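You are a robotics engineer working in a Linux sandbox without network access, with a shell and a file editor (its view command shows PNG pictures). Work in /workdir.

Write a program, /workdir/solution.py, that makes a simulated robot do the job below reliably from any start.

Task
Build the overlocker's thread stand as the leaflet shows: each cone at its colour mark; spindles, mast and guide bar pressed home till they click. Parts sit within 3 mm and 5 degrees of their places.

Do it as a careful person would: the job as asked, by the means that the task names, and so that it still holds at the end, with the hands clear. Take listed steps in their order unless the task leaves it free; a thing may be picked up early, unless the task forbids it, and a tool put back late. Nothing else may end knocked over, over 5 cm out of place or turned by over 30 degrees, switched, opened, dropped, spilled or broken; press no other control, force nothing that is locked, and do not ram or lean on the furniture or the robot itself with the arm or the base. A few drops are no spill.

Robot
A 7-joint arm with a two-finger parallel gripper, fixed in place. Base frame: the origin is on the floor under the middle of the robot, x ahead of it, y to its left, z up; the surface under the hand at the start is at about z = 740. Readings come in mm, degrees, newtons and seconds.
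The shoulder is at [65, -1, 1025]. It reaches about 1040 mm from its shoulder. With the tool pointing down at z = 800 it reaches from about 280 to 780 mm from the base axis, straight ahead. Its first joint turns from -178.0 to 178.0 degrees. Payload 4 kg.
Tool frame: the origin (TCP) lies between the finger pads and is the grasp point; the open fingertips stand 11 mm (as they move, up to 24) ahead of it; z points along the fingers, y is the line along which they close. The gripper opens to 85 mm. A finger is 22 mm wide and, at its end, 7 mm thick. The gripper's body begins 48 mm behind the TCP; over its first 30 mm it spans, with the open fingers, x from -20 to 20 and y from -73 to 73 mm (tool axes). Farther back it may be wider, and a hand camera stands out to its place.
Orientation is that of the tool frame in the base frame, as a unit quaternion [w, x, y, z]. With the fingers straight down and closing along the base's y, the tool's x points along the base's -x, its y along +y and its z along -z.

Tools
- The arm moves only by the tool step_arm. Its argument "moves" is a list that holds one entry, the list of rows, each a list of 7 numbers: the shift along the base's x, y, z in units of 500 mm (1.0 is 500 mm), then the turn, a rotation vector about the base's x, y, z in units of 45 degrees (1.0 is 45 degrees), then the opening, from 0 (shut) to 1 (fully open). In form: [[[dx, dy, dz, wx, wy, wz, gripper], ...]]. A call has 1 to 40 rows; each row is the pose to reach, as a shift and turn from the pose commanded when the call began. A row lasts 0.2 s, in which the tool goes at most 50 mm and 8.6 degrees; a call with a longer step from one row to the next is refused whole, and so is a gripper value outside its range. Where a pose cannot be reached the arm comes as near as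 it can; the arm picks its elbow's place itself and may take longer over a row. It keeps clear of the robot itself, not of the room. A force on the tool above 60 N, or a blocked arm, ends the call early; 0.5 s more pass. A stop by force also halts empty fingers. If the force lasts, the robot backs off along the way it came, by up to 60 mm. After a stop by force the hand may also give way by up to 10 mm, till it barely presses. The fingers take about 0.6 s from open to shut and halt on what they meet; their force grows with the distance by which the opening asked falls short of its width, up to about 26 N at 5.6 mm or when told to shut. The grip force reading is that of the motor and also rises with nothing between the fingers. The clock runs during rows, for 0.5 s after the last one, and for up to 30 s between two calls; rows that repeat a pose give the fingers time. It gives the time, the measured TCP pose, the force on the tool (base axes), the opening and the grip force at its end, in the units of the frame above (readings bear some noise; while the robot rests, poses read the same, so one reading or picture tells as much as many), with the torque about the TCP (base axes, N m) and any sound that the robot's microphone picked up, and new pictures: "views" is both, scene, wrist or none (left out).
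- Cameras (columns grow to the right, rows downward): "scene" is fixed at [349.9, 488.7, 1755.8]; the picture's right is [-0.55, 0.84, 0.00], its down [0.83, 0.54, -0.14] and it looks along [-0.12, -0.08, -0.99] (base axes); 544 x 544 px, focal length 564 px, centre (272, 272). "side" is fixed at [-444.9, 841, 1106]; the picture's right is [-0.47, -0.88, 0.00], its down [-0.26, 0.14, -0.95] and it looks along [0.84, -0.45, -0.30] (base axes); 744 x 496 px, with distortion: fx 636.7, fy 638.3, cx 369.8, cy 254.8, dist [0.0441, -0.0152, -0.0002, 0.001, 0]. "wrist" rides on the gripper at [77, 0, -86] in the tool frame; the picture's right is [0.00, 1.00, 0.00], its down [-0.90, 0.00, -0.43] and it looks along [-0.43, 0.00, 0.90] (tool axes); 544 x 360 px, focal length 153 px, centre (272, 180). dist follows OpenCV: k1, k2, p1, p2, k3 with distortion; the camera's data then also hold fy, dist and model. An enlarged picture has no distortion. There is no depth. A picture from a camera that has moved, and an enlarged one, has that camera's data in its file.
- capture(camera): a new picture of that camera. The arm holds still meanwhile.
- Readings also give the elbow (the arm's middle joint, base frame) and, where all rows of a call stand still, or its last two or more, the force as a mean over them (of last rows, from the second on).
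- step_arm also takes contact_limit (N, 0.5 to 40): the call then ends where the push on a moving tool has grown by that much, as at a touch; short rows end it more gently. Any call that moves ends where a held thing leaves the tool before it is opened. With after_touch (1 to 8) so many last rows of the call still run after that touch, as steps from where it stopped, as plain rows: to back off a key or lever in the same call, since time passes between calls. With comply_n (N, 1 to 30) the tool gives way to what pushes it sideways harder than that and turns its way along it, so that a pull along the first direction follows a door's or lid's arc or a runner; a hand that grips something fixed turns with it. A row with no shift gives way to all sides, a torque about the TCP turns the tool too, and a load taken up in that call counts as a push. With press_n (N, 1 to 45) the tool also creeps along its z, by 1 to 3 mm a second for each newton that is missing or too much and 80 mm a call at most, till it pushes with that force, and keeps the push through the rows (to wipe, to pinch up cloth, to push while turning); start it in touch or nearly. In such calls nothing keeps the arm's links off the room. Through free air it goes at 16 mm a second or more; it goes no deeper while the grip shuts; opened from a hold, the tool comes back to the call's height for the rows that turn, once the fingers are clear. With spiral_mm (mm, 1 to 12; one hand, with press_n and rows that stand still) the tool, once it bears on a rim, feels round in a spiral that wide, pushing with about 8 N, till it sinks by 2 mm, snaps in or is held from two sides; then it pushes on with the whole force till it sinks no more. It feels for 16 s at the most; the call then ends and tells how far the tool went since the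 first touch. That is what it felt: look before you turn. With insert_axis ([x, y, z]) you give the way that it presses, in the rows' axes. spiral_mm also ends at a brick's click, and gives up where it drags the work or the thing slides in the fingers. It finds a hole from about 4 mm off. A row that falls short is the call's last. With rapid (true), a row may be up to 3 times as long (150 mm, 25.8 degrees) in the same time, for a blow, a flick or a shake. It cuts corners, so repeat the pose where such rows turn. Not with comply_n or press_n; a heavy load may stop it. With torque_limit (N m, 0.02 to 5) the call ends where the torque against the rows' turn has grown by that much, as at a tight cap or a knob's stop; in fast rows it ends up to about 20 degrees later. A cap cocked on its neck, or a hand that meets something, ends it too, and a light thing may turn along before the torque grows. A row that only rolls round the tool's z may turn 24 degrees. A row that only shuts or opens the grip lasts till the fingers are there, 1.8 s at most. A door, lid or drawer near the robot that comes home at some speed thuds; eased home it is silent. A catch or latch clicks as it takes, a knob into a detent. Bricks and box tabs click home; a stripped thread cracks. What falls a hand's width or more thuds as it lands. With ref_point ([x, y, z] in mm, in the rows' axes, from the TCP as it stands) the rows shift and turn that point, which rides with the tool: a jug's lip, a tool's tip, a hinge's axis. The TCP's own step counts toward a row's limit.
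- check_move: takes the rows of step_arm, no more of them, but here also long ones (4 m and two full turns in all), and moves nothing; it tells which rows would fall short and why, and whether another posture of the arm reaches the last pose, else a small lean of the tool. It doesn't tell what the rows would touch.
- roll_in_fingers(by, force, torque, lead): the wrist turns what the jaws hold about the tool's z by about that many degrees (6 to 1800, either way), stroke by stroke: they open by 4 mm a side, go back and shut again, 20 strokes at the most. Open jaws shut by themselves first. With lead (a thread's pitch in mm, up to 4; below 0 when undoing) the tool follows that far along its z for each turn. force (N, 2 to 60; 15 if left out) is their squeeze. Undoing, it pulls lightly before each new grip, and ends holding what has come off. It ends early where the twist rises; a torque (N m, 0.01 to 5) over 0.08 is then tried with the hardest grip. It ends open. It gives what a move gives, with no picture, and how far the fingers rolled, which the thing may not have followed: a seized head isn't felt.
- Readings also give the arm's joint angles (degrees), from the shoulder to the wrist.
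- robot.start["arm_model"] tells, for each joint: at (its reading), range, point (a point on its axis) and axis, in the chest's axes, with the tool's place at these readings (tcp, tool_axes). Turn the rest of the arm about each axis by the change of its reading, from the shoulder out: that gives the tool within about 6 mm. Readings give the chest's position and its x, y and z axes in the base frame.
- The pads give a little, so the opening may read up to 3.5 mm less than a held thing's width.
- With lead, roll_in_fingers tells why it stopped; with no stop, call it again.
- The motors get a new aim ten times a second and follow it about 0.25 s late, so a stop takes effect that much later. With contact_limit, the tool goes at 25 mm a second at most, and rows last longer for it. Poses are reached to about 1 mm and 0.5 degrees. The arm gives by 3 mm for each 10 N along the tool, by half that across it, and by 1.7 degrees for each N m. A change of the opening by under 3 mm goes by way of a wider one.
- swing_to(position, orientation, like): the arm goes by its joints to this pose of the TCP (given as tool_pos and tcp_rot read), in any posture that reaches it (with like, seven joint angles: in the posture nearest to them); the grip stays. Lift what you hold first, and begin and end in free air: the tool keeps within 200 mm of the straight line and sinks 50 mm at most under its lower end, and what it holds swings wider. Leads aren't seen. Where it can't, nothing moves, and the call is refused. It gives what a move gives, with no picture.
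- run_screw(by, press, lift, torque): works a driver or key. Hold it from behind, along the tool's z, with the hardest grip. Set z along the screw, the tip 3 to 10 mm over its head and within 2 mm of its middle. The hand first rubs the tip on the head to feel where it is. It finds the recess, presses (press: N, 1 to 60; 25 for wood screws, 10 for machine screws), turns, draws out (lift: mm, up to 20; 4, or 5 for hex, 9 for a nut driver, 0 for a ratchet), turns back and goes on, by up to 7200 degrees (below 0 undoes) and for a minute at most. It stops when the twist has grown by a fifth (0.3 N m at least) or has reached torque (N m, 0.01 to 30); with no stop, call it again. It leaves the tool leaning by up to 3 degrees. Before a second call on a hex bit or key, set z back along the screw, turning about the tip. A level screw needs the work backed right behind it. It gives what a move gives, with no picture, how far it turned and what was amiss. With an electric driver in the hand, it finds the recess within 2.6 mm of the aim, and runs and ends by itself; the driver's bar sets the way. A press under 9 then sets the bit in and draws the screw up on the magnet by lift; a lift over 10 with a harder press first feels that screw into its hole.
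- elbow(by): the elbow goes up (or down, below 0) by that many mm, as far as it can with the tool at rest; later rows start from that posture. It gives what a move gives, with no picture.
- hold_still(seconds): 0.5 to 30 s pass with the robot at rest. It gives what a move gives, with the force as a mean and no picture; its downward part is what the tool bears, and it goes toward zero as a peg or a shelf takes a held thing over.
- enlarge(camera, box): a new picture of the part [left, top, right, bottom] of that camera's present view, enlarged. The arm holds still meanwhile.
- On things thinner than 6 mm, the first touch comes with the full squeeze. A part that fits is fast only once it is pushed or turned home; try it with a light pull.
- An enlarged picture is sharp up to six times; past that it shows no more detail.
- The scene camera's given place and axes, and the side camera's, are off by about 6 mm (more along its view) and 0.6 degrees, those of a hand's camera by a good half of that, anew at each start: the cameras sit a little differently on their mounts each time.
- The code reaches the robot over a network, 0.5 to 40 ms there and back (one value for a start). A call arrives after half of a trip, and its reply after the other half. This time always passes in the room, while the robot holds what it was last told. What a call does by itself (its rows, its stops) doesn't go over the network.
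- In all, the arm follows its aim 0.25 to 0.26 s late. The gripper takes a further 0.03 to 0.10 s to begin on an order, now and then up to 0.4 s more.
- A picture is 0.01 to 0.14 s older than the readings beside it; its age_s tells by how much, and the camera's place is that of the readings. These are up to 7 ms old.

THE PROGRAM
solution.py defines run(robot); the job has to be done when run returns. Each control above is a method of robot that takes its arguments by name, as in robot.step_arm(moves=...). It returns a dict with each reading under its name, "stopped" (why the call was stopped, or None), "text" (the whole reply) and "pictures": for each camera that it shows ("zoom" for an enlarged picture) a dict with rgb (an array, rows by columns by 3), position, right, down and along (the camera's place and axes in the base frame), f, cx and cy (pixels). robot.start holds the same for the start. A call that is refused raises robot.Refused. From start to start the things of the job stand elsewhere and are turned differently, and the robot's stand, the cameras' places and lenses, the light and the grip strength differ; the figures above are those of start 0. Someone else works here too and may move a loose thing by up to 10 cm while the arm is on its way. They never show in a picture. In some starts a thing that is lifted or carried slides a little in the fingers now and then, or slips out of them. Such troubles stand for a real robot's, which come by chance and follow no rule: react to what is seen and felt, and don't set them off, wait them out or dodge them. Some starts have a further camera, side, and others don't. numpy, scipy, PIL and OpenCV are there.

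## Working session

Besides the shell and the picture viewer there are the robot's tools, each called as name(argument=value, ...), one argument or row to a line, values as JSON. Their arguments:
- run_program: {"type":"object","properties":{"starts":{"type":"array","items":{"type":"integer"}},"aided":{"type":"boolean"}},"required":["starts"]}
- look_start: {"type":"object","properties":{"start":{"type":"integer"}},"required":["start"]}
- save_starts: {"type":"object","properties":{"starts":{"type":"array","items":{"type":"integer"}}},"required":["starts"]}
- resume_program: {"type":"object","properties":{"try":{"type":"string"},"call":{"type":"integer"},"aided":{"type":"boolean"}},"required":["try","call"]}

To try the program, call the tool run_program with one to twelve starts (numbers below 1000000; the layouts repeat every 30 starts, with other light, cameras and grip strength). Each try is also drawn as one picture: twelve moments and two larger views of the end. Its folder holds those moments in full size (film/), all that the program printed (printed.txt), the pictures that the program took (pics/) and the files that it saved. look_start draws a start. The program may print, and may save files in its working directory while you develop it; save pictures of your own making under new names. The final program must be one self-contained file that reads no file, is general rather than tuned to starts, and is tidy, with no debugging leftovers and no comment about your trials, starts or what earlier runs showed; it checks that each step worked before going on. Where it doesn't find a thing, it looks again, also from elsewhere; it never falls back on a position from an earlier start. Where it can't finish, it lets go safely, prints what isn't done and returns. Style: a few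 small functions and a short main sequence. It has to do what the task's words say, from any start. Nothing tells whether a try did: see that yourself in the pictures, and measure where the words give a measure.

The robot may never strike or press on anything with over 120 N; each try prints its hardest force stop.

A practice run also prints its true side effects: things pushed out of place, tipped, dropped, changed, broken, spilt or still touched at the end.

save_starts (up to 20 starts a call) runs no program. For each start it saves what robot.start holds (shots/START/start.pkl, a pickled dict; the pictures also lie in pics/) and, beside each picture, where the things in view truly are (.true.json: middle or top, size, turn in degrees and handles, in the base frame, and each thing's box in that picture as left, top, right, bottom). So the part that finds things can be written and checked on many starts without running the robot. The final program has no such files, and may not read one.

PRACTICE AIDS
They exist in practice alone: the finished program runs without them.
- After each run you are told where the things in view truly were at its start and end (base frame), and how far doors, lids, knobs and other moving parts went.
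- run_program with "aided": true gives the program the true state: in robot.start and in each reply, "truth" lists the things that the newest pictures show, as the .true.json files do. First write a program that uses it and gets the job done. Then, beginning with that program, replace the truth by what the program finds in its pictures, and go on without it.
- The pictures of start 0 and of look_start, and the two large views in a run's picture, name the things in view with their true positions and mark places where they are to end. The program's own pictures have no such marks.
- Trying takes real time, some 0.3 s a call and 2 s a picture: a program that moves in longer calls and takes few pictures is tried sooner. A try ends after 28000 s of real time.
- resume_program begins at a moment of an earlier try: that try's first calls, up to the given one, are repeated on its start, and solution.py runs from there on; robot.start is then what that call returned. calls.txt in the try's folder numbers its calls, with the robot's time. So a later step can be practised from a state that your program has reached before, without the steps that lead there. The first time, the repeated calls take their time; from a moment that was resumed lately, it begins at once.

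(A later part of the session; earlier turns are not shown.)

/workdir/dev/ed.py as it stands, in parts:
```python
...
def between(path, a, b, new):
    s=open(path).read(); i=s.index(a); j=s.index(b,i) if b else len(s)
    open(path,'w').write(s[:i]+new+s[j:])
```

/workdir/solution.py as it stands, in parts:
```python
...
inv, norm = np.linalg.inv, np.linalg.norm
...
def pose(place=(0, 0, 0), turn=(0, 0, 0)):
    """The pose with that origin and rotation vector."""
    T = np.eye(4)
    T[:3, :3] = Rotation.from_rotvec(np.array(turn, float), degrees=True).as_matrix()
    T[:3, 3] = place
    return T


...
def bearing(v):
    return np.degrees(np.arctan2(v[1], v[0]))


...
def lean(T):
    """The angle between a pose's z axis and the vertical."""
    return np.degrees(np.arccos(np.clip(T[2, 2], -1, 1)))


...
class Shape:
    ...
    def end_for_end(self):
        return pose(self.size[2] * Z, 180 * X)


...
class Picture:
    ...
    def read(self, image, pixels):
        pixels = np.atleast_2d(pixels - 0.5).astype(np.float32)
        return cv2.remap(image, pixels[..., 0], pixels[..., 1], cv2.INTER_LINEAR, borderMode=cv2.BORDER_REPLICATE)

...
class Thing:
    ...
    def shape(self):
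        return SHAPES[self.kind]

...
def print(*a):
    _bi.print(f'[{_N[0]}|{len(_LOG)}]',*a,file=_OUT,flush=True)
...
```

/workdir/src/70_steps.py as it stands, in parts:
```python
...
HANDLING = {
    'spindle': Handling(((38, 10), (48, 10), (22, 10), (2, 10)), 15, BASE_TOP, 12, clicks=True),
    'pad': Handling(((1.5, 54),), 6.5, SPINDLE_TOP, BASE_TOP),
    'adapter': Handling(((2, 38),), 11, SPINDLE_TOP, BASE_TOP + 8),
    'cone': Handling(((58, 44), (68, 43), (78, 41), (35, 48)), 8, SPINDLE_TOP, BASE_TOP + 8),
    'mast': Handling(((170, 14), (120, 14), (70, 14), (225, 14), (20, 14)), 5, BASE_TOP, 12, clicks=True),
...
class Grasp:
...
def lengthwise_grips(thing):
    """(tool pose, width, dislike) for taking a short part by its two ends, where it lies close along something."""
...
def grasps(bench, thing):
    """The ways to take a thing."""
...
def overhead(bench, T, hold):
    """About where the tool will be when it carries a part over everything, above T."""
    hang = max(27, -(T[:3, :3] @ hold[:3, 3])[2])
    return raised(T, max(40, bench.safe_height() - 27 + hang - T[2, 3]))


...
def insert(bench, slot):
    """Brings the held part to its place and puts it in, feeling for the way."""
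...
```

```bash
cd /workdir; cat mk.sh; cat dev/hook.py; cat g.sh h.sh; cat dev/ed.py; sh h.sh 023_start17 | head -60; grep -v '#dbg' src/*.py | awk -F: '{l=$0; sub(/^[^:]*:/,"",l); if (length(l)>120) print $0}'
```

```text
cd /workdir; cat src/*.py $1 dev/hook.py > solution.py; python3 -m py_compile solution.py; date


# ---- dev hook
import pickle as _pk, sys as _sys, traceback as _tb, builtins as _bi
LIMIT=globals().get('LIMIT',760); _LOG=[]; _OUT=open('out.txt','w'); _N=[0]
def print(*a):
    _bi.print(f'[{_N[0]}|{len(_LOG)}]',*a,file=_OUT,flush=True)
class _Rob:
    def __init__(s,r): s._r=r; s.start=r.start; s.Refused=r.Refused; s.last=None
    def __getattr__(s,n):
        f=getattr(s._r,n)
        def g(**k):
            if _N[0]>LIMIT: raise RuntimeError('watchdog')
            s.last=f(**k); _N[0]+=1
            t=[l for l in s.last['text'].split('\n') if any(w in l for w in ('heard','out of reach','left the tool','thud','click','block'))]
            if t: print('     !!',n,' / '.join(t)[:230])
            return s.last
        return g
_look=Arm.look
def _look2(self,*a,**k):
    p=_look(self,*a,**k); f=_sys._getframe(1); b=f.f_locals.get('bench') or f.f_locals.get('b') or f.f_locals.get('self')
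    r=self.robot.last; pic=dict(r['pictures']['zoom']); pic['jpg']=cv2.imencode('.png',pic.pop('rgb'))[1]
    _LOG.append(dict(tag=f.f_code.co_name,call=_N[0],pic=pic,tool=self.tool,width=self.width,truth=r.get('truth'),C=self.correction,
        hold=getattr(b,'hold',None),held=getattr(getattr(b,'held',None),'kind',None),room=getattr(b,'room',None),white=getattr(b,'white',None),marks=getattr(b,'marks',None),
        things=[(t.kind,t.place,t.colour,t.built,t.quality) for t in getattr(b,'things',[])]))
    return p
Arm.look=_look2
_recover=recover
def recover(b):
    k=b.held and b.held.kind
    try: _recover(b)
    finally:
        if k: print('   truth after',k,[(t['name'][-8:],apply(inv(b.base.place),t['centre']).round(),t['tilt']) for t in b.arm.robot.last.get('truth') or [] if k in t['name'].split()[-1] or t['tilt']>3])
_run=run
def run(robot):
    np.set_printoptions(precision=2,suppress=True,linewidth=160)
    try: _run(_Rob(robot))
    except Exception: print(_tb.format_exc()); _bi.print('CRASH',_tb.format_exc()[-300:])
    _pk.dump(dict(log=_LOG,start=robot.start),open('log.pkl','wb'))
# summary of a run's log: troubles and oddities
for r in "$@"; do echo "== $r $(grep -c STEP runs/$r/out.txt) steps, $(grep -c ' press ' runs/$r/out.txt) presses, $(grep -c ' down ' runs/$r/out.txt) downs"; grep -E 'DROP|GAVE|Stopped|built|TROUBLE|SLID|!!|ASIDE|NOT|DONE|Error|recover' runs/$r/out.txt | grep -v 'heard: snap' | sed 's/  */ /g' | cut -c1-190 | head -${N:-16}; done
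# compact log
grep -vE '  base|joints|  down|STRAIGHTEN|leaflet|  recover|  gripped|heard: thud$' runs/$1/out.txt | sed 's/array//g; s/np.float64//g; s/  */ /g; s/[()]//g; s/\.,/,/g' | sed -E "s/(STEP '[a-z]*', [-0-9]*).*/\1/" | cut -c1-${W:-200} | sed -n "${2:-1},${3:-999}p"
def sub(path, old, new, count=1):
    s=open(path).read()
    assert s.count(old)>=1, (path, old[:60])
    open(path,'w').write(s.replace(old,new,count))
def between(path, a, b, new):
    s=open(path).read(); i=s.index(a); j=s.index(b,i) if b else len(s)
    open(path,'w').write(s[:i]+new+s[j:])
[25|10] STEP 'spindle', -124
[25|10] pick spindle [ 205.25 -132.53 41. ] tilt 15 twist -30 w 10 14 room 11
[29|12] aim spindle 0.82 [ 0.29 -0.76 0. ]
[42|14] hold [-3.2 -1.36 5.09] [-0.42 1.07 -0.1 ] 0.64 0.84 10.1 SLID
[48|15] DROP
[51|16] hold [-1.69 0.16 11.36] [-0.04 -0.34 -0.01] 0.41 0.83 9.6 SLID
[57|17] !! step_arm heard: snap
[60|17] truth [[ 207, -181, 42.], 0, [-124, -0, 50.], 0, [ 255, -180, 42.], 0]
[60|17] Traceback most recent call last:
 File "solution.py", line 1586, in run
 try: _run_Robrobot
 ~~~~^^^^^^^^^^^^^
 File "solution.py", line 1499, in run
 left = preparebench, left #dbg
 File "solution.py", line 1529, in prepare
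 g=maxg for g in graspsb,t if roundhand_tiltg.tool==45 and arm.reachesg.tool and absarm.twistg.tool<70,key=lambda g:min6,grasp_roomb,g-g.dislike/10
ValueError: max iterable argument is empty
```

```bash
cd /workdir; cp -r src dev/src_023; python3 - <<'E'
import sys; sys.path.insert(0,'dev')
from ed import *
between('src/70_steps.py','def grasps(bench, thing):','def overhead(','''def grasps(bench, thing, flipped=False):
    """The ways to take a thing; a spindle that lies may go in with either end."""
    seen = Thing(thing.kind, thing.place @ thing.shape.end_for_end()) if flipped else thing
    grips, outward = standing_grips if lean(thing.place) < 45 else lying_grips, bench.arm.outward(thing.middle)
    ways = [(T, width, dislike + 3 * rank) for rank, grip in enumerate(HANDLING[thing.kind].grips)
            for T, width, dislike in grips(seen, *grip, outward)]
    if thing.kind in ('spindle', 'adapter') and 85 < lean(thing.place) < 110 and not flipped:
        ways += lengthwise_grips(thing)
    for T, width, dislike in ways:
        at = inv(seen.place) @ T
        spin = bearing(at[:3, 1]) if thing.shape.round else 180 * (at[0, 1] < 0)
        dislike += sum(15 for bad in bench.failed if norm((T - bad)[:3, 3]) < 20 and abs(T[:3, 1] @ bad[:3, 1]) > 0.8)
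        for play in (min(14, 85 - width), 7):
            yield Grasp(thing, inv(thing.place) @ T, inv(at) @ pose(turn=spin * Z), width, play, dislike + 14 - play)
    if thing.kind == 'spindle' and lean(thing.place) > 45 and not flipped:
        yield from grasps(bench, thing, flipped=True)


''')
E
cat > final.sh <<'E'
# builds the final solution.py: the source without its logging lines
cd /workdir; cat src/*.py | grep -v '#dbg' | python3 -c "import sys; print(sys.stdin.read().rstrip())" > ${1:-solution.py}; python3 -m py_compile ${1:-solution.py}; awk 'length>120' ${1:-solution.py}; wc -l ${1:-solution.py}; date
E
sh final.sh /tmp/final.py; python3 -m pyflakes /tmp/final.py 2>&1 | head; python3 -m pycodestyle --max-line-length=120 /tmp/final.py 2>&1 | head; sed -n 1,60p dev/v10.py
```

```text
1490 /tmp/final.py
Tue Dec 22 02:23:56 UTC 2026
python3.13: No module named pyflakes
python3.13: No module named pycodestyle
from env import *
import collections
runs=[f"017_start{n}" for n in (4,5,6,7,8,9)]+['020_start10','020_start11']
kinds=sys.argv[1].split(',');N=int(sys.argv[2]);part=int(sys.argv[3])
rng=np.random.default_rng(part);tally=collections.Counter()
STEPS=[(kind, slot, mark if kind == 'cone' else None) for kind in ('spindle', 'pad', 'adapter', 'cone') for mark, slot in enumerate(HOLES)] + [('mast', 0, None), ('bar', 0, None)]
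def simfetch(b,t,target):
    out=[]
    for _ in range(4):
        g=plan(b,[t],target)
        if g: return out+['ok']
        mv=plan_room(b,t,target)
        if not mv: break
        out.append(f'self{mv[0].width:.0f}' if mv[0].thing is t else f'{mv[0].thing.kind}{apply(inv(B),mv[0].thing.middle)[:2].round()}>{apply(inv(B),mv[1][:3,3])[:2].round()}');mv[0].thing.place=mv[1] if not 1<lean(mv[1])<45 else pose((*mv[1][:2,3],b.room[2,3]))
    return out+['tight' if plan(b,[t],target,0) else 'FAIL']
for run in runs[part::2]:
    D=load(run);L=D['log']
    class R: start=D['start']
    for n in range(N):
        b=bench_of(L[10]);b.arm=Arm(R);B=b.base.place
        k=rng.choice([i for i,s in enumerate(STEPS) if s[0] in kinds])
        for kind,slot,col in STEPS[:k]:
            t=[t for t in b.of(kind) if t.colour==col][0];t.place,t.built=b.seat(kind,slot),True
        kind,slot,col=STEPS[k];t=[t for t in b.of(kind) if t.colour==col][0];b.things.remove(t)
        ang={'spindle':90,'pad':0,'adapter':rng.choice([0,106]),'cone':rng.choice([0,94,94]),'mast':90,'bar':0}[kind]
        while 1:
            c=apply(inv(B),t.middle)[:2];f=rng.uniform(0,.7);c=c*(1-f)+f*np.array([slot,-100])+rng.normal(0,50,2)
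            yaw=rng.uniform(-180,180) if t.shape.round else rng.normal(90*(kind=='mast'),15)
            rest=t.shape.rest(ang);pl=B@pose((*c,0),yaw*Z)@pose(-apply(rest,t.shape.size[2]/2*Z)*(1,1,0))@rest
            sk=apply(pl,t.shape.skin())
            if c[1]>-265 and abs(c[0])<350 and min([o.gap(sk).min() for o in b.things]+[b.room_gap(sk+2*Z).min()])>0: break
        if kind=='spindle': b.things=[o for o in b.things if o.built or o.kind!='spindle']
        t.place,t.astray=pl,True;b.things.append(t);t0=time.time()
        gap=min((o.gap(sk).min(),o.kind) for o in b.things if o is not t)
        o=simfetch(b,t,b.seat(kind,slot));tally[kind,ang,o[-1],len(o)]+=1
        if o[-1]!='ok' or len(o)>2: print(run[4:],kind,slot,ang,c.round(),round(wrap(yaw+90)),o,'gap',round(gap[0]),gap[1],round(time.time()-t0),flush=True)
print(sorted(tally.items()))
```

```bash
cd /workdir; sh mk.sh; cd dev; (timeout 500 python3 v10.py spindle 8 0 > /tmp/a0.txt 2>&1 &  timeout 500 python3 v10.py spindle 8 1 > /tmp/a1.txt 2>&1; wait); cat /tmp/a0.txt /tmp/a1.txt | cut -c1-260
```

```text
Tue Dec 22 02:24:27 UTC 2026
start6 spindle 124 90 [ 181. -191.] -92 ['bar[  29. -154.]>[  11. -168.]', 'self74', 'ok'] gap 8 bar 27
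start6 spindle -50 90 [ 132. -130.] -166 ['bar[  29. -154.]>[  -2. -167.]', 'self10', 'ok'] gap 5 bar 35
start8 spindle -124 90 [ -12. -139.] -9 ['adapter[-42. -98.]>[124. -99.]', 'self74', 'ok'] gap 12 adapter 49
[(('spindle', 90, 'ok', 1), 18), (('spindle', 90, 'ok', 2), 11), (('spindle', 90, 'ok', 3), 3)]
start9 spindle 124 90 [ 188. -182.] -103 ['FAIL'] gap 3 block 350
start11 spindle 124 90 [ 193. -165.] -150 ['cone[ 144. -102.]>[  77. -110.]', 'self10', 'ok'] gap 0 block 31
start11 spindle 50 90 [ 188. -102.] 82 ['cone[ 144. -102.]>[  77. -110.]', 'self74', 'ok'] gap 12 cone 25
[(('spindle', 90, 'FAIL', 1), 1), (('spindle', 90, 'ok', 1), 15), (('spindle', 90, 'ok', 2), 14), (('spindle', 90, 'ok', 3), 2)]
```

run_program(
  starts=[12,13,15,18,49,30],
  aided=true,
)

```text
start 12: the program ran to its end; ended at 803 s after 546 calls; force stops 0; side effects: none; picture: runs/024_start12/film.png
truly, at the start (base frame, mm): thread stand base middle [385.0, 501.0, 752.0], turned -47.0 degrees; felt pad middle [9.0, 601.0, 744.0], turned -54.0 degrees; cone adapter middle [200.0, 509.0, 757.0], turned -175.0 degrees; yellow thread cone middle [482.0, 301.0, 794.0], turned 49.0 degrees; felt pad middle [80.0, 522.0, 744.0], turned -52.0 degrees; cone adapter middle [351.0, 361.0, 757.0], turned 170.0 degrees; red thread cone middle [123.0, 723.0, 794.0], turned 137.0 degrees; felt pad middle [79.0, 654.0, 744.0], turned 127.0 degrees; cone adapter middle [293.0, 426.0, 757.0], turned 107.0 degrees; black thread cone middle [168.0, 624.0, 794.0], turned 119.0 degrees; felt pad middle [219.0, 742.0, 744.0], turned 136.0 degrees; cone adapter middle [635.0, 392.0, 757.0], turned 62.0 degrees; white thread cone middle [569.0, 335.0, 794.0], turned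 -158.0 degrees; spindle middle [380.0, 223.0, 781.0], turned 135.0 degrees; spindle middle [414.0, 257.0, 781.0], turned 135.0 degrees; spindle middle [414.0, 189.0, 781.0], turned 135.0 degrees
truly, at the end (base frame, mm): thread stand base middle [385.0, 501.0, 752.0], turned -47.0 degrees; felt pad middle [301.0, 592.0, 768.0], turned -119.0 degrees; cone adapter middle [300.0, 591.0, 789.0], turned 152.0 degrees; yellow thread cone middle [299.0, 591.0, 826.0], turned 57.0 degrees; felt pad middle [351.0, 538.0, 768.0], turned -81.0 degrees; cone adapter middle [419.0, 464.0, 789.0], turned 147.0 degrees; red thread cone middle [350.0, 537.0, 826.0], turned 110.0 degrees; felt pad middle [419.0, 465.0, 768.0], turned 110.0 degrees; cone adapter middle [351.0, 538.0, 789.0], turned 117.0 degrees; black thread cone middle [418.0, 463.0, 826.0], turned 81.0 degrees; felt pad middle [469.0, 410.0, 768.0], turned 176.0 degrees; cone adapter middle [469.0, 409.0, 789.0], turned -126.0 degrees; white thread cone middle [469.0, 410.0, 826.0], turned -133.0 degrees; spindle middle [351.0, 537.0, 789.0], turned 143.0 degrees; spindle middle [419.0, 464.0, 789.0], turned 142.0 degrees; spindle middle [469.0, 410.0, 789.0], turned 149.0 degrees

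start 13: the program ran to its end; ended at 1472 s after 574 calls; force stops 0; side effects: none; picture: runs/024_start13/film.png
truly, at the start (base frame, mm): thread stand base middle [437.0, 561.0, 752.0], turned -49.0 degrees; felt pad middle [94.0, 647.0, 744.0], turned 173.0 degrees; cone adapter middle [284.0, 585.0, 757.0], turned 135.0 degrees; yellow thread cone middle [685.0, 381.0, 794.0], turned 113.0 degrees; felt pad middle [164.0, 585.0, 744.0], turned -2.0 degrees; cone adapter middle [359.0, 512.0, 757.0], turned 43.0 degrees; red thread cone middle [287.0, 853.0, 794.0], turned -32.0 degrees; felt pad middle [156.0, 731.0, 744.0], turned -110.0 degrees; cone adapter middle [519.0, 232.0, 757.0], turned -82.0 degrees; black thread cone middle [246.0, 767.0, 794.0], turned 126.0 degrees; felt pad middle [222.0, 661.0, 744.0], turned 152.0 degrees; cone adapter middle [396.0, 304.0, 757.0], turned 113.0 degrees; white thread cone middle [573.0, 378.0, 794.0], turned 145.0 degrees; spindle middle [450.0, 293.0, 781.0], turned 135.0 degrees; spindle middle [484.0, 327.0, 781.0], turned 135.0 degrees; spindle middle [484.0, 260.0, 781.0], turned 135.0 degrees
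truly, at the end (base frame, mm): thread stand base middle [437.0, 561.0, 752.0], turned -49.0 degrees; felt pad middle [94.0, 647.0, 744.0], turned 173.0 degrees; cone adapter middle [284.0, 585.0, 757.0], turned 135.0 degrees; yellow thread cone middle [685.0, 381.0, 794.0], turned 113.0 degrees; felt pad middle [164.0, 585.0, 744.0], turned -2.0 degrees; cone adapter middle [359.0, 512.0, 757.0], turned 43.0 degrees; red thread cone middle [287.0, 853.0, 794.0], turned -32.0 degrees; felt pad middle [156.0, 731.0, 744.0], turned -110.0 degrees; cone adapter middle [519.0, 232.0, 757.0], turned -82.0 degrees; black thread cone middle [246.0, 767.0, 794.0], turned 126.0 degrees; felt pad middle [222.0, 661.0, 744.0], turned 152.0 degrees; cone adapter middle [396.0, 304.0, 757.0], turned 113.0 degrees; white thread cone middle [573.0, 378.0, 794.0], turned 145.0 degrees; spindle middle [421.0, 677.0, 745.0], turned -138.0 degrees; spindle middle [470.0, 314.0, 769.0], turned 125.0 degrees; spindle middle [484.0, 260.0, 781.0], turned 135.0 degrees

start 15: the program ran to its end; ended at 2019 s after 747 calls; force stops 0; side effects: none; picture: runs/024_start15/film.png
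truly, at the start (base frame, mm): thread stand base middle [349.0, 518.0, 752.0], turned -45.0 degrees; felt pad middle [-1.0, 571.0, 744.0], turned 133.0 degrees; cone adapter middle [133.0, 585.0, 757.0], turned 109.0 degrees; yellow thread cone middle [521.0, 263.0, 794.0], turned 148.0 degrees; felt pad middle [88.0, 505.0, 744.0], turned -120.0 degrees; cone adapter middle [253.0, 463.0, 757.0], turned 147.0 degrees; red thread cone middle [132.0, 701.0, 794.0], turned 42.0 degrees; felt pad middle [190.0, 536.0, 744.0], turned -66.0 degrees; cone adapter middle [350.0, 363.0, 757.0], turned 153.0 degrees; black thread cone middle [242.0, 766.0, 794.0], turned -42.0 degrees; felt pad middle [65.0, 632.0, 744.0], turned -80.0 degrees; cone adapter middle [320.0, 221.0, 757.0], turned 31.0 degrees; white thread cone middle [621.0, 349.0, 794.0], turned 131.0 degrees; spindle middle [380.0, 223.0, 781.0], turned 135.0 degrees; spindle middle [414.0, 257.0, 781.0], turned 135.0 degrees; spindle middle [414.0, 189.0, 781.0], turned 135.0 degrees
truly, at the end (base frame, mm): thread stand base middle [349.0, 518.0, 752.0], turned -45.0 degrees; felt pad middle [-1.0, 571.0, 744.0], turned 133.0 degrees; cone adapter middle [133.0, 585.0, 757.0], turned 109.0 degrees; yellow thread cone middle [401.0, 324.0, 794.0], turned 148.0 degrees; felt pad middle [88.0, 505.0, 744.0], turned -120.0 degrees; cone adapter middle [253.0, 463.0, 757.0], turned 147.0 degrees; red thread cone middle [132.0, 701.0, 794.0], turned 42.0 degrees; felt pad middle [190.0, 536.0, 744.0], turned -66.0 degrees; cone adapter middle [309.0, 421.0, 757.0], turned 146.0 degrees; black thread cone middle [242.0, 766.0, 794.0], turned -42.0 degrees; felt pad middle [65.0, 632.0, 744.0], turned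 -80.0 degrees; cone adapter middle [320.0, 221.0, 757.0], turned 31.0 degrees; white thread cone middle [621.0, 349.0, 794.0], turned 131.0 degrees; spindle middle [261.0, 606.0, 789.0], turned 145.0 degrees; spindle middle [313.0, 554.0, 789.0], turned 143.0 degrees; spindle middle [336.0, 325.0, 745.0], turned 37.0 degrees

start 18: the program ran to its end; ended at 906 s after 616 calls; force stops 0; side effects: none; picture: runs/024_start18/film.png
truly, at the start (base frame, mm): thread stand base middle [724.0, 156.0, 752.0], turned -92.0 degrees; felt pad middle [502.0, 370.0, 744.0], turned 157.0 degrees; cone adapter middle [634.0, 294.0, 757.0], turned 90.0 degrees; yellow thread cone middle [633.0, -141.0, 794.0], turned 44.0 degrees; felt pad middle [824.0, 429.0, 744.0], turned 115.0 degrees; cone adapter middle [625.0, 149.0, 757.0], turned 75.0 degrees; red thread cone middle [669.0, 468.0, 794.0], turned 98.0 degrees; felt pad middle [509.0, 502.0, 744.0], turned 142.0 degrees; cone adapter middle [630.0, -12.0, 757.0], turned 117.0 degrees; black thread cone middle [643.0, 372.0, 794.0], turned 81.0 degrees; felt pad middle [599.0, 448.0, 744.0], turned -91.0 degrees; cone adapter middle [813.0, -185.0, 757.0], turned 75.0 degrees; white thread cone middle [703.0, -63.0, 794.0], turned -91.0 degrees; spindle middle [526.0, -61.0, 781.0], turned 90.0 degrees; spindle middle [574.0, -61.0, 781.0], turned 90.0 degrees; spindle middle [526.0, -109.0, 781.0], turned 90.0 degrees
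truly, at the end (base frame, mm): thread stand base middle [724.0, 156.0, 752.0], turned -92.0 degrees; felt pad middle [727.0, 206.0, 768.0], turned 143.0 degrees; cone adapter middle [721.0, 107.0, 789.0], turned 62.0 degrees; yellow thread cone middle [728.0, 280.0, 826.0], turned 56.0 degrees; felt pad middle [719.0, 33.0, 768.0], turned 123.0 degrees; cone adapter middle [726.0, 206.0, 789.0], turned 60.0 degrees; red thread cone middle [725.0, 207.0, 826.0], turned 30.0 degrees; felt pad middle [730.0, 281.0, 768.0], turned 77.0 degrees; cone adapter middle [729.0, 280.0, 789.0], turned 116.0 degrees; black thread cone middle [721.0, 107.0, 826.0], turned 46.0 degrees; felt pad middle [722.0, 107.0, 768.0], turned -103.0 degrees; cone adapter middle [718.0, 32.0, 789.0], turned 103.0 degrees; white thread cone middle [717.0, 32.0, 826.0], turned -73.0 degrees; spindle middle [729.0, 280.0, 789.0], turned 95.0 degrees; spindle middle [726.0, 206.0, 789.0], turned 94.0 degrees; spindle middle [722.0, 106.0, 789.0], turned 101.0 degrees

start 49: the program ran to its end; ended at 1140 s after 666 calls; force stops 0; side effects: none; picture: runs/024_start49/film.png
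truly, at the start (base frame, mm): thread stand base middle [372.0, 518.0, 752.0], turned -45.0 degrees; felt pad middle [17.0, 600.0, 744.0], turned -109.0 degrees; cone adapter middle [242.0, 809.0, 757.0], turned -18.0 degrees; yellow thread cone middle [516.0, 260.0, 794.0], turned 158.0 degrees; felt pad middle [100.0, 500.0, 744.0], turned 138.0 degrees; cone adapter middle [455.0, 318.0, 757.0], turned -110.0 degrees; red thread cone middle [143.0, 736.0, 794.0], turned 33.0 degrees; felt pad middle [99.0, 657.0, 744.0], turned 149.0 degrees; cone adapter middle [347.0, 183.0, 757.0], turned 4.0 degrees; black thread cone middle [209.0, 668.0, 794.0], turned 142.0 degrees; felt pad middle [149.0, 567.0, 744.0], turned 161.0 degrees; cone adapter middle [295.0, 417.0, 757.0], turned 142.0 degrees; white thread cone middle [636.0, 400.0, 794.0], turned -84.0 degrees; spindle middle [380.0, 223.0, 781.0], turned 135.0 degrees; spindle middle [414.0, 257.0, 781.0], turned 135.0 degrees; spindle middle [414.0, 189.0, 781.0], turned 135.0 degrees
truly, at the end (base frame, mm): thread stand base middle [372.0, 518.0, 752.0], turned -45.0 degrees; felt pad middle [460.0, 430.0, 768.0], turned -152.0 degrees; cone adapter middle [460.0, 429.0, 789.0], turned 20.0 degrees; yellow thread cone middle [283.0, 604.0, 826.0], turned 174.0 degrees; felt pad middle [408.0, 482.0, 768.0], turned 52.0 degrees; cone adapter middle [285.0, 605.0, 789.0], turned -79.0 degrees; red thread cone middle [336.0, 553.0, 826.0], turned -22.0 degrees; felt pad middle [337.0, 552.0, 768.0], turned 138.0 degrees; cone adapter middle [407.0, 481.0, 789.0], turned 76.0 degrees; black thread cone middle [408.0, 481.0, 826.0], turned 124.0 degrees; felt pad middle [285.0, 606.0, 768.0], turned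 166.0 degrees; cone adapter middle [337.0, 553.0, 789.0], turned 155.0 degrees; white thread cone middle [460.0, 428.0, 826.0], turned -75.0 degrees; spindle middle [337.0, 553.0, 789.0], turned 145.0 degrees; spindle middle [407.0, 482.0, 789.0], turned 143.0 degrees; spindle middle [459.0, 429.0, 789.0], turned 150.0 degrees

start 30: the program ran to its end; ended at 894 s after 595 calls; force stops 0; side effects: none; picture: runs/024_start30/film.png
truly, at the start (base frame, mm): thread stand base middle [389.0, 537.0, 752.0], turned -45.0 degrees; felt pad middle [70.0, 614.0, 744.0], turned -149.0 degrees; cone adapter middle [245.0, 535.0, 757.0], turned 80.0 degrees; yellow thread cone middle [549.0, 294.0, 794.0], turned 109.0 degrees; felt pad middle [117.0, 535.0, 744.0], turned -119.0 degrees; cone adapter middle [412.0, 397.0, 757.0], turned 10.0 degrees; red thread cone middle [220.0, 795.0, 794.0], turned 41.0 degrees; felt pad middle [151.0, 738.0, 744.0], turned 45.0 degrees; cone adapter middle [303.0, 496.0, 757.0], turned -127.0 degrees; black thread cone middle [213.0, 693.0, 794.0], turned -118.0 degrees; felt pad middle [180.0, 610.0, 744.0], turned 147.0 degrees; cone adapter middle [425.0, 174.0, 757.0], turned -129.0 degrees; white thread cone middle [604.0, 379.0, 794.0], turned -144.0 degrees; spindle middle [415.0, 258.0, 781.0], turned 135.0 degrees; spindle middle [449.0, 292.0, 781.0], turned 135.0 degrees; spindle middle [449.0, 224.0, 781.0], turned 135.0 degrees
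truly, at the end (base frame, mm): thread stand base middle [389.0, 537.0, 752.0], turned -45.0 degrees; felt pad middle [354.0, 573.0, 768.0], turned -163.0 degrees; cone adapter middle [424.0, 502.0, 789.0], turned 55.0 degrees; yellow thread cone middle [301.0, 625.0, 826.0], turned 123.0 degrees; felt pad middle [302.0, 625.0, 768.0], turned -173.0 degrees; cone adapter middle [301.0, 625.0, 789.0], turned 9.0 degrees; red thread cone middle [352.0, 572.0, 826.0], turned 22.0 degrees; felt pad middle [478.0, 450.0, 768.0], turned 95.0 degrees; cone adapter middle [353.0, 572.0, 789.0], turned -145.0 degrees; black thread cone middle [423.0, 503.0, 826.0], turned -150.0 degrees; felt pad middle [424.0, 503.0, 768.0], turned 101.0 degrees; cone adapter middle [476.0, 450.0, 789.0], turned -109.0 degrees; white thread cone middle [477.0, 449.0, 826.0], turned -119.0 degrees; spindle middle [424.0, 502.0, 789.0], turned 144.0 degrees; spindle middle [301.0, 625.0, 789.0], turned 143.0 degrees; spindle middle [477.0, 450.0, 789.0], turned 148.0 degrees
```

```bash
cd /workdir; sh g.sh 024_start12 024_start18 024_start49 024_start30; sh h.sh 024_start13
```

```text
== 024_start12 19 steps, 1 presses, 18 downs
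[292|68] TROUBLE the adapter is no longer where it was
[292|68] recover 52.3 [ 78.91 -120.69 91.7 ] None
[526|125] !! step_arm out of reach, approached as far as the arm can: row 10 (row 10: joint 1 at its end (1 is at the shoulder); short by 7.0 mm and 1.0 degrees)
[529|126] TROUBLE not seen in place: mast
[529|126] recover 40.7 [-115.62 -149.79 281.3 ] None
[541|133] !! step_arm out of reach, approached as far as the arm can: row 10 (row 10: joint 1 at its end (1 is at the shoulder); short by 6.0 mm and 1.0 degrees)
[544|134] TROUBLE not seen in place: mast
[544|134] Stopped: not seen in place: mast. Not done: the last check
[544|134] recover 84.8 [-114.72 -149.26 281.6 ] None
== 024_start18 19 steps, 5 presses, 22 downs
[228|48] ASIDE cone 1 [-254.9 -227.54 0. ] 0 -44
[246|50] ASIDE pad None [ 88.35 -90.14 0. ] 0 -44
[250|52] TROUBLE the pad is no longer where it was
[250|52] recover 61.6 [-276.88 82.76 62.6 ] None
[599|133] TROUBLE not seen in place: mast
[599|133] recover 40.2 [-116.58 -149.22 281.5 ] None
[614|141] TROUBLE not seen in place: mast
[614|141] Stopped: not seen in place: mast. Not done: the last check
[614|141] recover 85.3 [-115.15 -152.17 281.1 ] None
== 024_start49 20 steps, 4 presses, 21 downs
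[42|14] hold [-2.92 -0.01 16.31] [ 0.1 -0.42 0.02] 0.57 0.81 9.7 SLID
[205|44] !! step_arm heard: thud / stopped in row 12: the held thing left the tool; the commanded pose is now the measured one
[205|44] TROUBLE the fingers are empty
[205|44] recover 0.2 [-118.5 -149.63 165.65] stopped in row 12: the held thing left the tool; the commanded pose is now the measured one
[350|91] hold [-0.34 -2.94 0.98] [-0.05 0.22 -0.06] 0.91 0.91 37.8 SLID
[419|105] ASIDE cone 1 [-264.81 -220.92 0. ] 0 -52
[433|107] !! step_arm heard: thud / stopped in row 14: the held thing left the tool; the commanded pose is now the measured one
[433|107] TROUBLE the fingers are empty
[433|107] recover 0.0 [-262.61 -226.33 184.95] stopped in row 14: the held thing left the tool; the commanded pose is now the measured one
[570|139] hold [-0.95 -1.06 2.8 ] [-0.02 1.18 -0.05] 0.94 0.94 44.8 SLID
[646|158] !! step_arm out of reach, approached as far as the arm can: row 6 (row 6: joint 1 at its end (1 is at the shoulder); short by 11.0 mm and 2.0 degrees)
[649|159] TROUBLE not seen in place: mast
[649|159] recover 40.0 [-121.55 -147.08 282.15] None
[661|166] !! step_arm out of reach, approached as far as the arm can: row 6 (row 6: joint 1 at its end (1 is at the shoulder); short by 10.0 mm and 2.0 degrees)
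[664|167] TROUBLE not seen in place: mast
[664|167] Stopped: not seen in place: mast. Not done: the last check
== 024_start30 20 steps, 6 presses, 21 downs
[67|19] hold [ 2.5 2.1 -1.01] [ 0.48 -4.09 0.18] 0.52 0.56 9.6 SLID
[70|20] !! step_arm stopped in row 2: the held thing left the tool; the commanded pose is now the measured one
[70|20] TROUBLE the fingers are empty
[70|20] recover 0.1 [-55.82 -16.52 66.41] stopped in row 2: the held thing left the tool; the commanded pose is now the measured one
[261|62] !! step_arm stopped in row 5: the held thing left the tool; the commanded pose is now the measured one
[261|62] TROUBLE the fingers are empty
[261|62] recover 0.2 [-310.97 -30.95 49.71] stopped in row 5: the held thing left the tool; the commanded pose is now the measured one
[595|138] The thread stand is built.
[27|10] STEP 'spindle', -124
[27|10] pick spindle [ 211.17 -164.57 41. ] tilt 15 twist 0 w 10 14 room 12
[31|12] aim spindle 0.72 [ 0.74 -0.1 0. ]
[43|13] TROUBLE the fingers are empty
[45|13] truth after spindle ['spindle', [-90, 2, 61.], 0, 'spindle', [ 207, -117, 41.], 0, 'spindle', [ 258, -161, 41.], 0]
[45|13] STEP 'spindle', -124
[47|14] suspects [[-253, -4, 15.], 95, 0.43]
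[57|18] suspects []
[59|19] suspects [[ 90, -285, 5.], 87, 0.5, [ -44, -203, 16.], 91, 0.49]
[75|26] suspects [[-391, 60, 5.], 87, 0.55, [-377, 162, 17.], 84, 0.52, [-419, 26, 5.], 89, 0.41]
[101|36] suspects [[-383, -48, 4.], 90, 0.49]
[109|40] suspects []
[111|41] suspects [[ 382, -161, 4.], 93, 0.42]
[117|44] examine [ 418.94 -142.67 7.97] 92.0 6 0.6 True
[117|44] resting 0.53 0.94 [ 419.32 -141.92 4.92] 4.3
[117|44] pick spindle [ 419.32 -141.92 4.92] tilt -30 twist -57 w 10 14 room 5
[121|46] aim spindle 0.61 [-2. 0.18 0. ]
[129|46] TROUBLE the spindle is not firmly in the fingers
[132|46] STEP 'spindle', -124
[134|47] suspects [[545, 2, 4.], 95, 0.58, [ 556, -223, 3.], 93, 0.41]
[140|50] examine [540.64 27.33 18.87] 83.7 94 0.79 False
[140|50] resting 0.38 0.9 [539.75 29.68 4.92] 18.0
[148|54] suspects [[376, -88, 6.], 87, 0.59]
[158|58] suspects [[130, 32, 28.], 86, 0.46, [160, 1, 29.], 88, 0.42]
[176|65] suspects [[ 126, -283, 5.], 86, 0.55, [131, -18, 28.], 90, 0.47]
[192|72] suspects []
[194|73] suspects [[-383, -49, 5.], 90, 0.53]
[202|77] suspects [[-390, 60, 5.], 87, 0.58]
[212|81] suspects [[-390, 57, 4.], 88, 0.6]
[224|85] suspects [[-382, -49, 4.], 90, 0.51, [-223, -308, 5.], 88, 0.42, [-411, -81, 4.], 90, 0.4]
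[246|95] suspects [[ 128, -282, 5.], 86, 0.57, [ 29, -39, 28.], 90, 0.52, [ -19, -203, 17.], 90, 0.44]
[272|105] suspects [[128, -40, 16.], 90, 0.51, [ 338, -235, 5.], 90, 0.46, [ 129, -133, 16.], 89, 0.45]
[300|115] suspects [[129, 32, 28.], 92, 0.44, [167, 5, 31.], 89, 0.44]
[320|122] suspects []
[320|122] pick spindle [ 207.92 -116.52 41. ] tilt 15 twist 0 w 10 14 room 12
[324|124] aim spindle 0.78 [-0.13 -0.53 0. ]
[335|125] TROUBLE the arm was stopped on its way
[337|125] set down spindle 21.56742921025466
[342|125] truth after spindle ['spindle', [-99, 64, 5.], 90, 'spindle', [ 208, -136, 29.], 90, 'spindle', [ 258, -161, 41.], 0]
[342|125] STEP 'spindle', -124
[344|126] suspects [[-391, 59, 5.], 88, 0.51]
[354|130] suspects [[-383, -48, 4.], 89, 0.47, [-298, -179, 5.], 91, 0.46, [-411, -81, 4.], 88, 0.41]
[376|140] suspects [[ 30, -38, 28.], 90, 0.55, [ 91, -285, 5.], 87, 0.49, [131, -18, 28.], 89, 0.48]
[402|150] suspects [[ 211, -140, 28.], 89, 0.52, [376, -87, 3.], 91, 0.47, [ 335, -235, 4.], 90, 0.45]
[410|153] examine [ 207.41 -135.35 27.3 ] 91.5 -97 0.59 True
[410|153] resting 0.51 1.0 [ 209.11 -135.46 26.92] 1.3
[416|156] examine [411.18 -73.92 10.15] 90.7 2 0.53 False
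[416|156] resting 0.38 1.0 [411.38 -73.33 4.92] 5.7
[426|160] suspects [[130, 32, 28.], 92, 0.48, [162, 1, 28.], 89, 0.41]
[446|167] suspects [[-98, 64, 5.], 90, 0.58]
[454|170] examine [-98.11 64.15 6.08] 88.9 -179 0.52 True
[454|170] resting 0.56 0.48 [-98.01 64.36 4.92] 1.8
[456|171] suspects [[-391, 58, 5.], 87, 0.58]
[468|175] suspects [[-382, -49, 5.], 90, 0.49, [-411, -81, 4.], 90, 0.4]
[482|182] suspects [[131, -18, 28.], 90, 0.5, [ 89, -285, 5.], 87, 0.48, [ -30, -203, 16.], 90, 0.48]
[508|192] suspects [[ 380, -145, 7.], 92, 0.46, [ 337, -235, 5.], 90, 0.45]
[514|195] examine [ 415.4 -142.49 7.85] 90.6 -170 0.56 True
[514|195] resting 0.46 1.0 [ 415.5 -142.42 4.92] 3.3
[524|199] suspects [[129, 32, 28.], 91, 0.43]
[534|203] suspects [[-98, 64, 5.], 90, 0.63]
[544|206] examine [-97.89 63.93 5.33] 89.8 1 0.6 True
[544|206] resting 0.57 0.51 [-97.83 63.99 4.92] 0.6
[544|206] pick spindle [ 259.08 -161.07 41. ] tilt 15 twist 0 w 10 14 room 25
[548|208] aim spindle 0 [0. 0. 0.]
[548|208] TROUBLE the spindle is no longer where it was
[550|208] STEP 'spindle', -124
[552|209] pick spindle [ 211.63 -164.4 41. ] tilt 15 twist 0 w 10 14 room 12
[554|210] TROUBLE the spindle is no longer where it was
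[556|210] STEP 'spindle', -124
[556|210] pick spindle [ 259.48 -160.6 41. ] tilt 15 twist 0 w 10 14 room 25
[560|212] aim spindle 0 [0. 0. 0.]
[560|212] TROUBLE the spindle is no longer where it was
[562|212] STEP 'spindle', -124
[564|213] pick spindle [ 211.21 -164.7 41. ] tilt 15 twist 0 w 10 14 room 12
[566|214] TROUBLE the spindle is no longer where it was
[568|214] STEP 'spindle', -124
[568|214] pick spindle [ 259.06 -160.93 41. ] tilt 15 twist 0 w 10 14 room 25
[572|216] aim spindle 0 [0. 0. 0.]
[572|216] TROUBLE the spindle is no longer where it was
[572|216] Stopped: the spindle is no longer where it was. Not done: spindle, spindle, spindle, spindle, pad, pad, pad, pad, adapter, adapter, adapter, adapter, cone, cone, cone, cone, mast, bar
```

```bash
cd /workdir; sh h.sh 024_start15
```

```text
[25|10] STEP 'spindle', -124
[25|10] pick spindle [ 231.86 -184.71 41. ] tilt 10 twist 0 w 10 14 room 10
[29|12] aim spindle 0.75 [-0.75 -0.3 0. ]
[42|14] hold [ 0.06 0.16 -0.19] [-0.12 0.29 -0.02] 0.84 0.84 9.7 
[52|15] press 4 [-123.76 -0.06 13.19] [-0.4 -0.1 -0.1]
[55|15] !! step_arm heard: snap
[55|15] press 2 [-124.14 -0.46 11.4 ] [-1.6 -2.3 4.8]
[58|15] STEP 'spindle', -50
[58|15] pick spindle [ 231.9 -136.86 41. ] tilt 10 twist 0 w 10 14 room 10
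[62|17] aim spindle 0.82 [ 0.06 -0.53 0. ]
[75|19] hold [-0.22 0.58 0.3 ] [0.1 0.18 0.03] 0.86 0.86 10.0 
[87|20] press 5 [-51.12 0.17 21.99] [ 1.1 0.1 -0.2]
[90|21] hold [-0.47 0.3 1.44] [-0.27 -0.26 -0.04] 0.89 0.89 10.0 
[99|22] !! step_arm heard: snap
[99|22] press 3 [-49.51 0.28 13. ] [-0.1 -0.8 4.1]
[102|22] STEP 'spindle', 50
[102|22] pick spindle [ 279.98 -186.05 41. ] tilt 10 twist 0 w 10 14 room 26
[106|24] aim spindle 0.85 [0.26 1.02 0. ]
[116|24] !! step_arm heard: thud / stopped in row 15: the held thing left the tool; the commanded pose is now the measured one
[116|24] TROUBLE the fingers are empty
[118|24] truth after spindle ['spindle', [-124, -1, 48.], 0, 'spindle', [-51, -1, 48.], 0, 'spindle', [ 128, -145, 4.], 90]
[118|24] STEP 'spindle', 50
[120|25] suspects [[ 129, -143, 6.], 89, 0.62, [ 36, -33, 27.], 90, 0.45]
[126|28] examine [ 128.79 -144.52 5.27] 88.1 -8 0.74 True
[126|28] resting 0.68 0.96 [ 129.41 -144.53 4.92] 1.6
[126|28] examine [ 128.67 -144.44 4.95] 89.7 172 0.78 True
[126|28] resting 0.78 0.95 [ 128.65 -144.43 4.92] 0.2
[126|28] pick spindle [ 280.87 -137.98 41. ] tilt 10 twist 0 w 10 14 room 48
[130|30] aim spindle 0.96 [-0.91 1.44 0. ]
[143|32] hold [-2.07 -0.41 1.92] [-0.12 0.83 -0.02] 0.72 0.78 9.9 
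[152|33] press 3 [50.08 -0.47 13.98] [-1.3 -1.4 0.6]
[153|33] !! step_arm heard: snap
[156|33] STEP 'spindle', 124
[156|33] ASIDE adapter None [ 41.87 -98.83 0. ] 0 -36
[156|33] pick adapter [ 112.52 -106.76 17. ] tilt 10 twist 0 w 38 14 room 13
[160|35] aim adapter 0.95 [-0.36 0.02 0. ]
[171|35] set down adapter -0.2028855908083642
[174|35] ASIDE cone 0 [ 169.86 -100.3 0. ] 0 -36
[174|35] pick cone [303.13 -57.35 54. ] tilt 15 twist 0 w 44 14 room 78
[178|37] aim cone 0.87 [ 0.31 -0.16 0. ]
[189|37] set down cone 24.521576190882115
[192|37] ASIDE cone 0 [ 169.86 -100.3 0. ] 0 -36
[192|37] pick cone [ 169.86 -100.3 54. ] tilt 15 twist 0 w 44 14 room 80
[196|39] aim cone 0.69 [0.49 0.14 0. ]
[207|39] set down cone 0.10424457246926977
[210|39] ASIDE cone 0 [ 169.86 -100.3 0. ] 0 -36
[210|39] pick cone [ 169.86 -100.3 54. ] tilt 15 twist 0 w 44 14 room 80
[214|41] aim cone 0.86 [-0.18 -0.16 0. ]
[225|41] set down cone 0.0
[228|41] TROUBLE the hand has no room to take the spindle
[230|41] STEP 'spindle', 124
[230|41] ASIDE cone 0 [ 169.86 -100.3 0. ] 0 -36
[230|41] pick cone [ 169.86 -100.3 54. ] tilt 15 twist 0 w 44 14 room 80
[234|43] aim cone 0.76 [0.57 0.3 0. ]
[245|43] set down cone -0.17845493583513417
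[248|43] ASIDE cone 0 [ 169.86 -100.3 0. ] 0 -36
[248|43] pick cone [ 169.86 -100.3 54. ] tilt 15 twist 0 w 44 14 room 80
[252|45] aim cone 0.86 [-0.13 -0.32 0. ]
[263|45] set down cone -0.15924843475681882
[266|45] ASIDE cone 0 [ 169.86 -100.3 0. ] 0 -36
[266|45] pick cone [ 169.86 -100.3 54. ] tilt 15 twist 0 w 44 14 room 80
[270|47] aim cone 0.75 [ 0.28 -0.25 0. ]
[281|47] set down cone 0.11370984195809797
[284|47] ASIDE cone 0 [ 169.86 -100.3 0. ] 0 -36
[284|47] pick cone [ 169.86 -100.3 54. ] tilt 15 twist 0 w 44 14 room 80
[288|49] aim cone 0.8 [ 0.41 -0.3 0. ]
[299|49] set down cone 0.04386884739130892
[302|49] TROUBLE the hand has no room to take the spindle
[304|49] STEP 'spindle', 124
[304|49] ASIDE cone 0 [ 169.86 -100.3 0. ] 0 -36
[304|49] pick cone [ 169.86 -100.3 54. ] tilt 15 twist 0 w 44 14 room 80
[308|51] aim cone 0.82 [-0.2 -0.19 0. ]
[319|51] set down cone -0.03873968702168895
[322|51] ASIDE cone 0 [ 169.86 -100.3 0. ] 0 -36
[322|51] pick cone [ 169.86 -100.3 54. ] tilt 15 twist 0 w 44 14 room 80
[326|53] aim cone 0.84 [-0.44 -0.48 0. ]
[337|53] set down cone 0.01750229186427532
[340|53] ASIDE cone 0 [ 169.86 -100.3 0. ] 0 -36
[340|53] pick cone [ 169.86 -100.3 54. ] tilt 15 twist 0 w 44 14 room 80
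[344|55] aim cone 0.74 [0.35 0.01 0. ]
[355|55] set down cone 0.06079229245892748
[358|55] ASIDE cone 0 [ 169.86 -100.3 0. ] 0 -36
[358|55] pick cone [ 169.86 -100.3 54. ] tilt 15 twist 0 w 44 14 room 80
[362|57] aim cone 0.88 [-0.13 -0.19 0. ]
[373|57] set down cone 1.0163522452060079
[376|57] TROUBLE the hand has no room to take the spindle
[378|57] STEP 'spindle', 124
[378|57] ASIDE cone 0 [ 169.86 -100.3 0. ] 0 -36
[378|57] pick cone [ 169.86 -100.3 54. ] tilt 15 twist 0 w 44 14 room 80
[382|59] aim cone 0.69 [0.66 0.37 0. ]
[393|59] set down cone 0.09999999999990905
[396|59] ASIDE cone 0 [ 169.86 -100.3 0. ] 0 -36
[396|59] pick cone [ 169.86 -100.3 54. ] tilt 15 twist 0 w 44 14 room 80
[400|61] aim cone 0.88 [ 0.01 -0.32 0. ]
[411|61] set down cone -0.07073936069878073
[414|61] ASIDE cone 0 [ 169.86 -100.3 0. ] 0 -36
[414|61] pick cone [ 169.86 -100.3 54. ] tilt 15 twist 0 w 44 14 room 80
[418|63] aim cone 0.89 [0.1 0.18 0. ]
[429|63] set down cone 0.06252282656294028
[432|63] ASIDE cone 0 [ 169.86 -100.3 0. ] 0 -36
[432|63] pick cone [ 169.86 -100.3 54. ] tilt 15 twist 0 w 44 14 room 80
[436|65] aim cone 0.78 [0.59 0.21 0. ]
[447|65] set down cone -0.1440826433527036
[450|65] TROUBLE the hand has no room to take the spindle
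[452|65] STEP 'spindle', 124
[452|65] ASIDE cone 0 [ 169.86 -100.3 0. ] 0 -36
[452|65] pick cone [ 169.86 -100.3 54. ] tilt 15 twist 0 w 44 14 room 80
[456|67] aim cone 0.71 [ 0.06 -0.34 0. ]
[467|67] set down cone 0.14848853525381855
[470|67] ASIDE cone 0 [ 169.86 -100.3 0. ] 0 -36
[470|67] pick cone [ 169.86 -100.3 54. ] tilt 15 twist 0 w 44 14 room 80
[474|69] aim cone 0.84 [0.27 0.26 0. ]
[485|69] set down cone -0.40000000000009095
[488|69] ASIDE cone 0 [ 169.86 -100.3 0. ] 0 -36
[488|69] pick cone [ 169.86 -100.3 54. ] tilt 15 twist 0 w 44 14 room 80
[492|71] aim cone 0.71 [0.24 0.09 0. ]
[503|71] set down cone 0.16002501695754745
[506|71] ASIDE cone 0 [ 169.86 -100.3 0. ] 0 -36
[506|71] pick cone [ 169.86 -100.3 54. ] tilt 15 twist 0 w 44 14 room 80
[510|73] aim cone 0.89 [-0.17 -0.19 0. ]
[521|73] set down cone 1.5270928815073148
[524|73] TROUBLE the hand has no room to take the spindle
[526|73] STEP 'spindle', 124
[526|73] ASIDE cone 0 [ 169.86 -100.3 0. ] 0 -36
[526|73] pick cone [ 169.86 -100.3 54. ] tilt 15 twist 0 w 44 14 room 80
[530|75] aim cone 0.83 [-0.15 -0.09 0. ]
[541|75] set down cone -0.07581655701267209
[544|75] ASIDE cone 0 [ 169.86 -100.3 0. ] 0 -36
[544|75] pick cone [ 169.86 -100.3 54. ] tilt 15 twist 0 w 44 14 room 80
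[548|77] aim cone 0.87 [ 0.07 -0.17 0. ]
[559|77] set down cone -0.008589584482024293
[562|77] ASIDE cone 0 [ 169.86 -100.3 0. ] 0 -36
[562|77] pick cone [ 169.86 -100.3 54. ] tilt 15 twist 0 w 44 14 room 80
[566|79] aim cone 0.82 [ 0.4 -0.27 0. ]
[577|79] set down cone -0.04465428556579809
[580|79] ASIDE cone 0 [ 169.86 -100.3 0. ] 0 -36
[580|79] pick cone [ 169.86 -100.3 54. ] tilt 15 twist 0 w 44 14 room 80
[584|81] aim cone 0.74 [0.27 0.03 0. ]
[595|81] set down cone 3.1470146581293648
[598|81] TROUBLE the hand has no room to take the spindle
[600|81] STEP 'spindle', 124
[600|81] ASIDE cone 0 [ 169.86 -100.3 0. ] 0 -36
[600|81] pick cone [ 169.86 -100.3 54. ] tilt 15 twist 0 w 44 14 room 80
[604|83] aim cone 0.72 [ 0.62 -0. 0. ]
[615|83] set down cone 0.25436409447956976
[618|83] ASIDE cone 0 [ 169.86 -100.3 0. ] 0 -36
[618|83] pick cone [ 169.86 -100.3 54. ] tilt 15 twist 0 w 44 14 room 80
[622|85] aim cone 0.77 [-0.27 -0.29 0. ]
[633|85] set down cone 0.16342724959145016
[636|85] ASIDE cone 0 [ 169.86 -100.3 0. ] 0 -36
[636|85] pick cone [ 169.86 -100.3 54. ] tilt 15 twist 0 w 44 14 room 80
[640|87] aim cone 0.82 [-0.2 0.02 0. ]
[651|87] set down cone 0.04317919011907634
[654|87] ASIDE cone 0 [ 169.86 -100.3 0. ] 0 -36
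[654|87] pick cone [ 169.86 -100.3 54. ] tilt 15 twist 0 w 44 14 room 80
[658|89] aim cone 0.85 [ 0.03 -0.16 0. ]
[669|89] set down cone -0.06699783222927636
[672|89] TROUBLE the hand has no room to take the spindle
[674|89] STEP 'spindle', 124
[674|89] ASIDE cone 0 [ 169.86 -100.3 0. ] 0 -36
[674|89] pick cone [ 169.86 -100.3 54. ] tilt 15 twist 0 w 44 14 room 80
[678|91] aim cone 0.69 [0.14 0.34 0. ]
[688|91] set down cone -0.09999999999990905
[691|91] ASIDE cone 0 [ 169.86 -100.3 0. ] 0 -36
[691|91] pick cone [ 169.86 -100.3 54. ] tilt 15 twist 0 w 44 14 room 80
[695|93] aim cone 0.78 [ 0.1 -0.37 0. ]
[706|93] set down cone -0.047247638290741634
[709|93] ASIDE cone 0 [ 169.86 -100.3 0. ] 0 -36
[709|93] pick cone [ 169.86 -100.3 54. ] tilt 15 twist 0 w 44 14 room 80
[713|95] aim cone 0.71 [ 0.17 -0.25 0. ]
[724|95] set down cone 0.11233121332429619
[727|95] ASIDE cone 0 [ 169.86 -100.3 0. ] 0 -36
[727|95] pick cone [ 169.86 -100.3 54. ] tilt 15 twist 0 w 44 14 room 80
[731|97] aim cone 0.81 [ 0.21 -0.33 0. ]
[742|97] set down cone 6.9575633399216485
[745|97] TROUBLE the hand has no room to take the spindle
[745|97] Stopped: the hand has no room to take the spindle. Not done: spindle, pad, pad, pad, pad, adapter, adapter, adapter, adapter, cone, cone, cone, cone, mast, bar
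```

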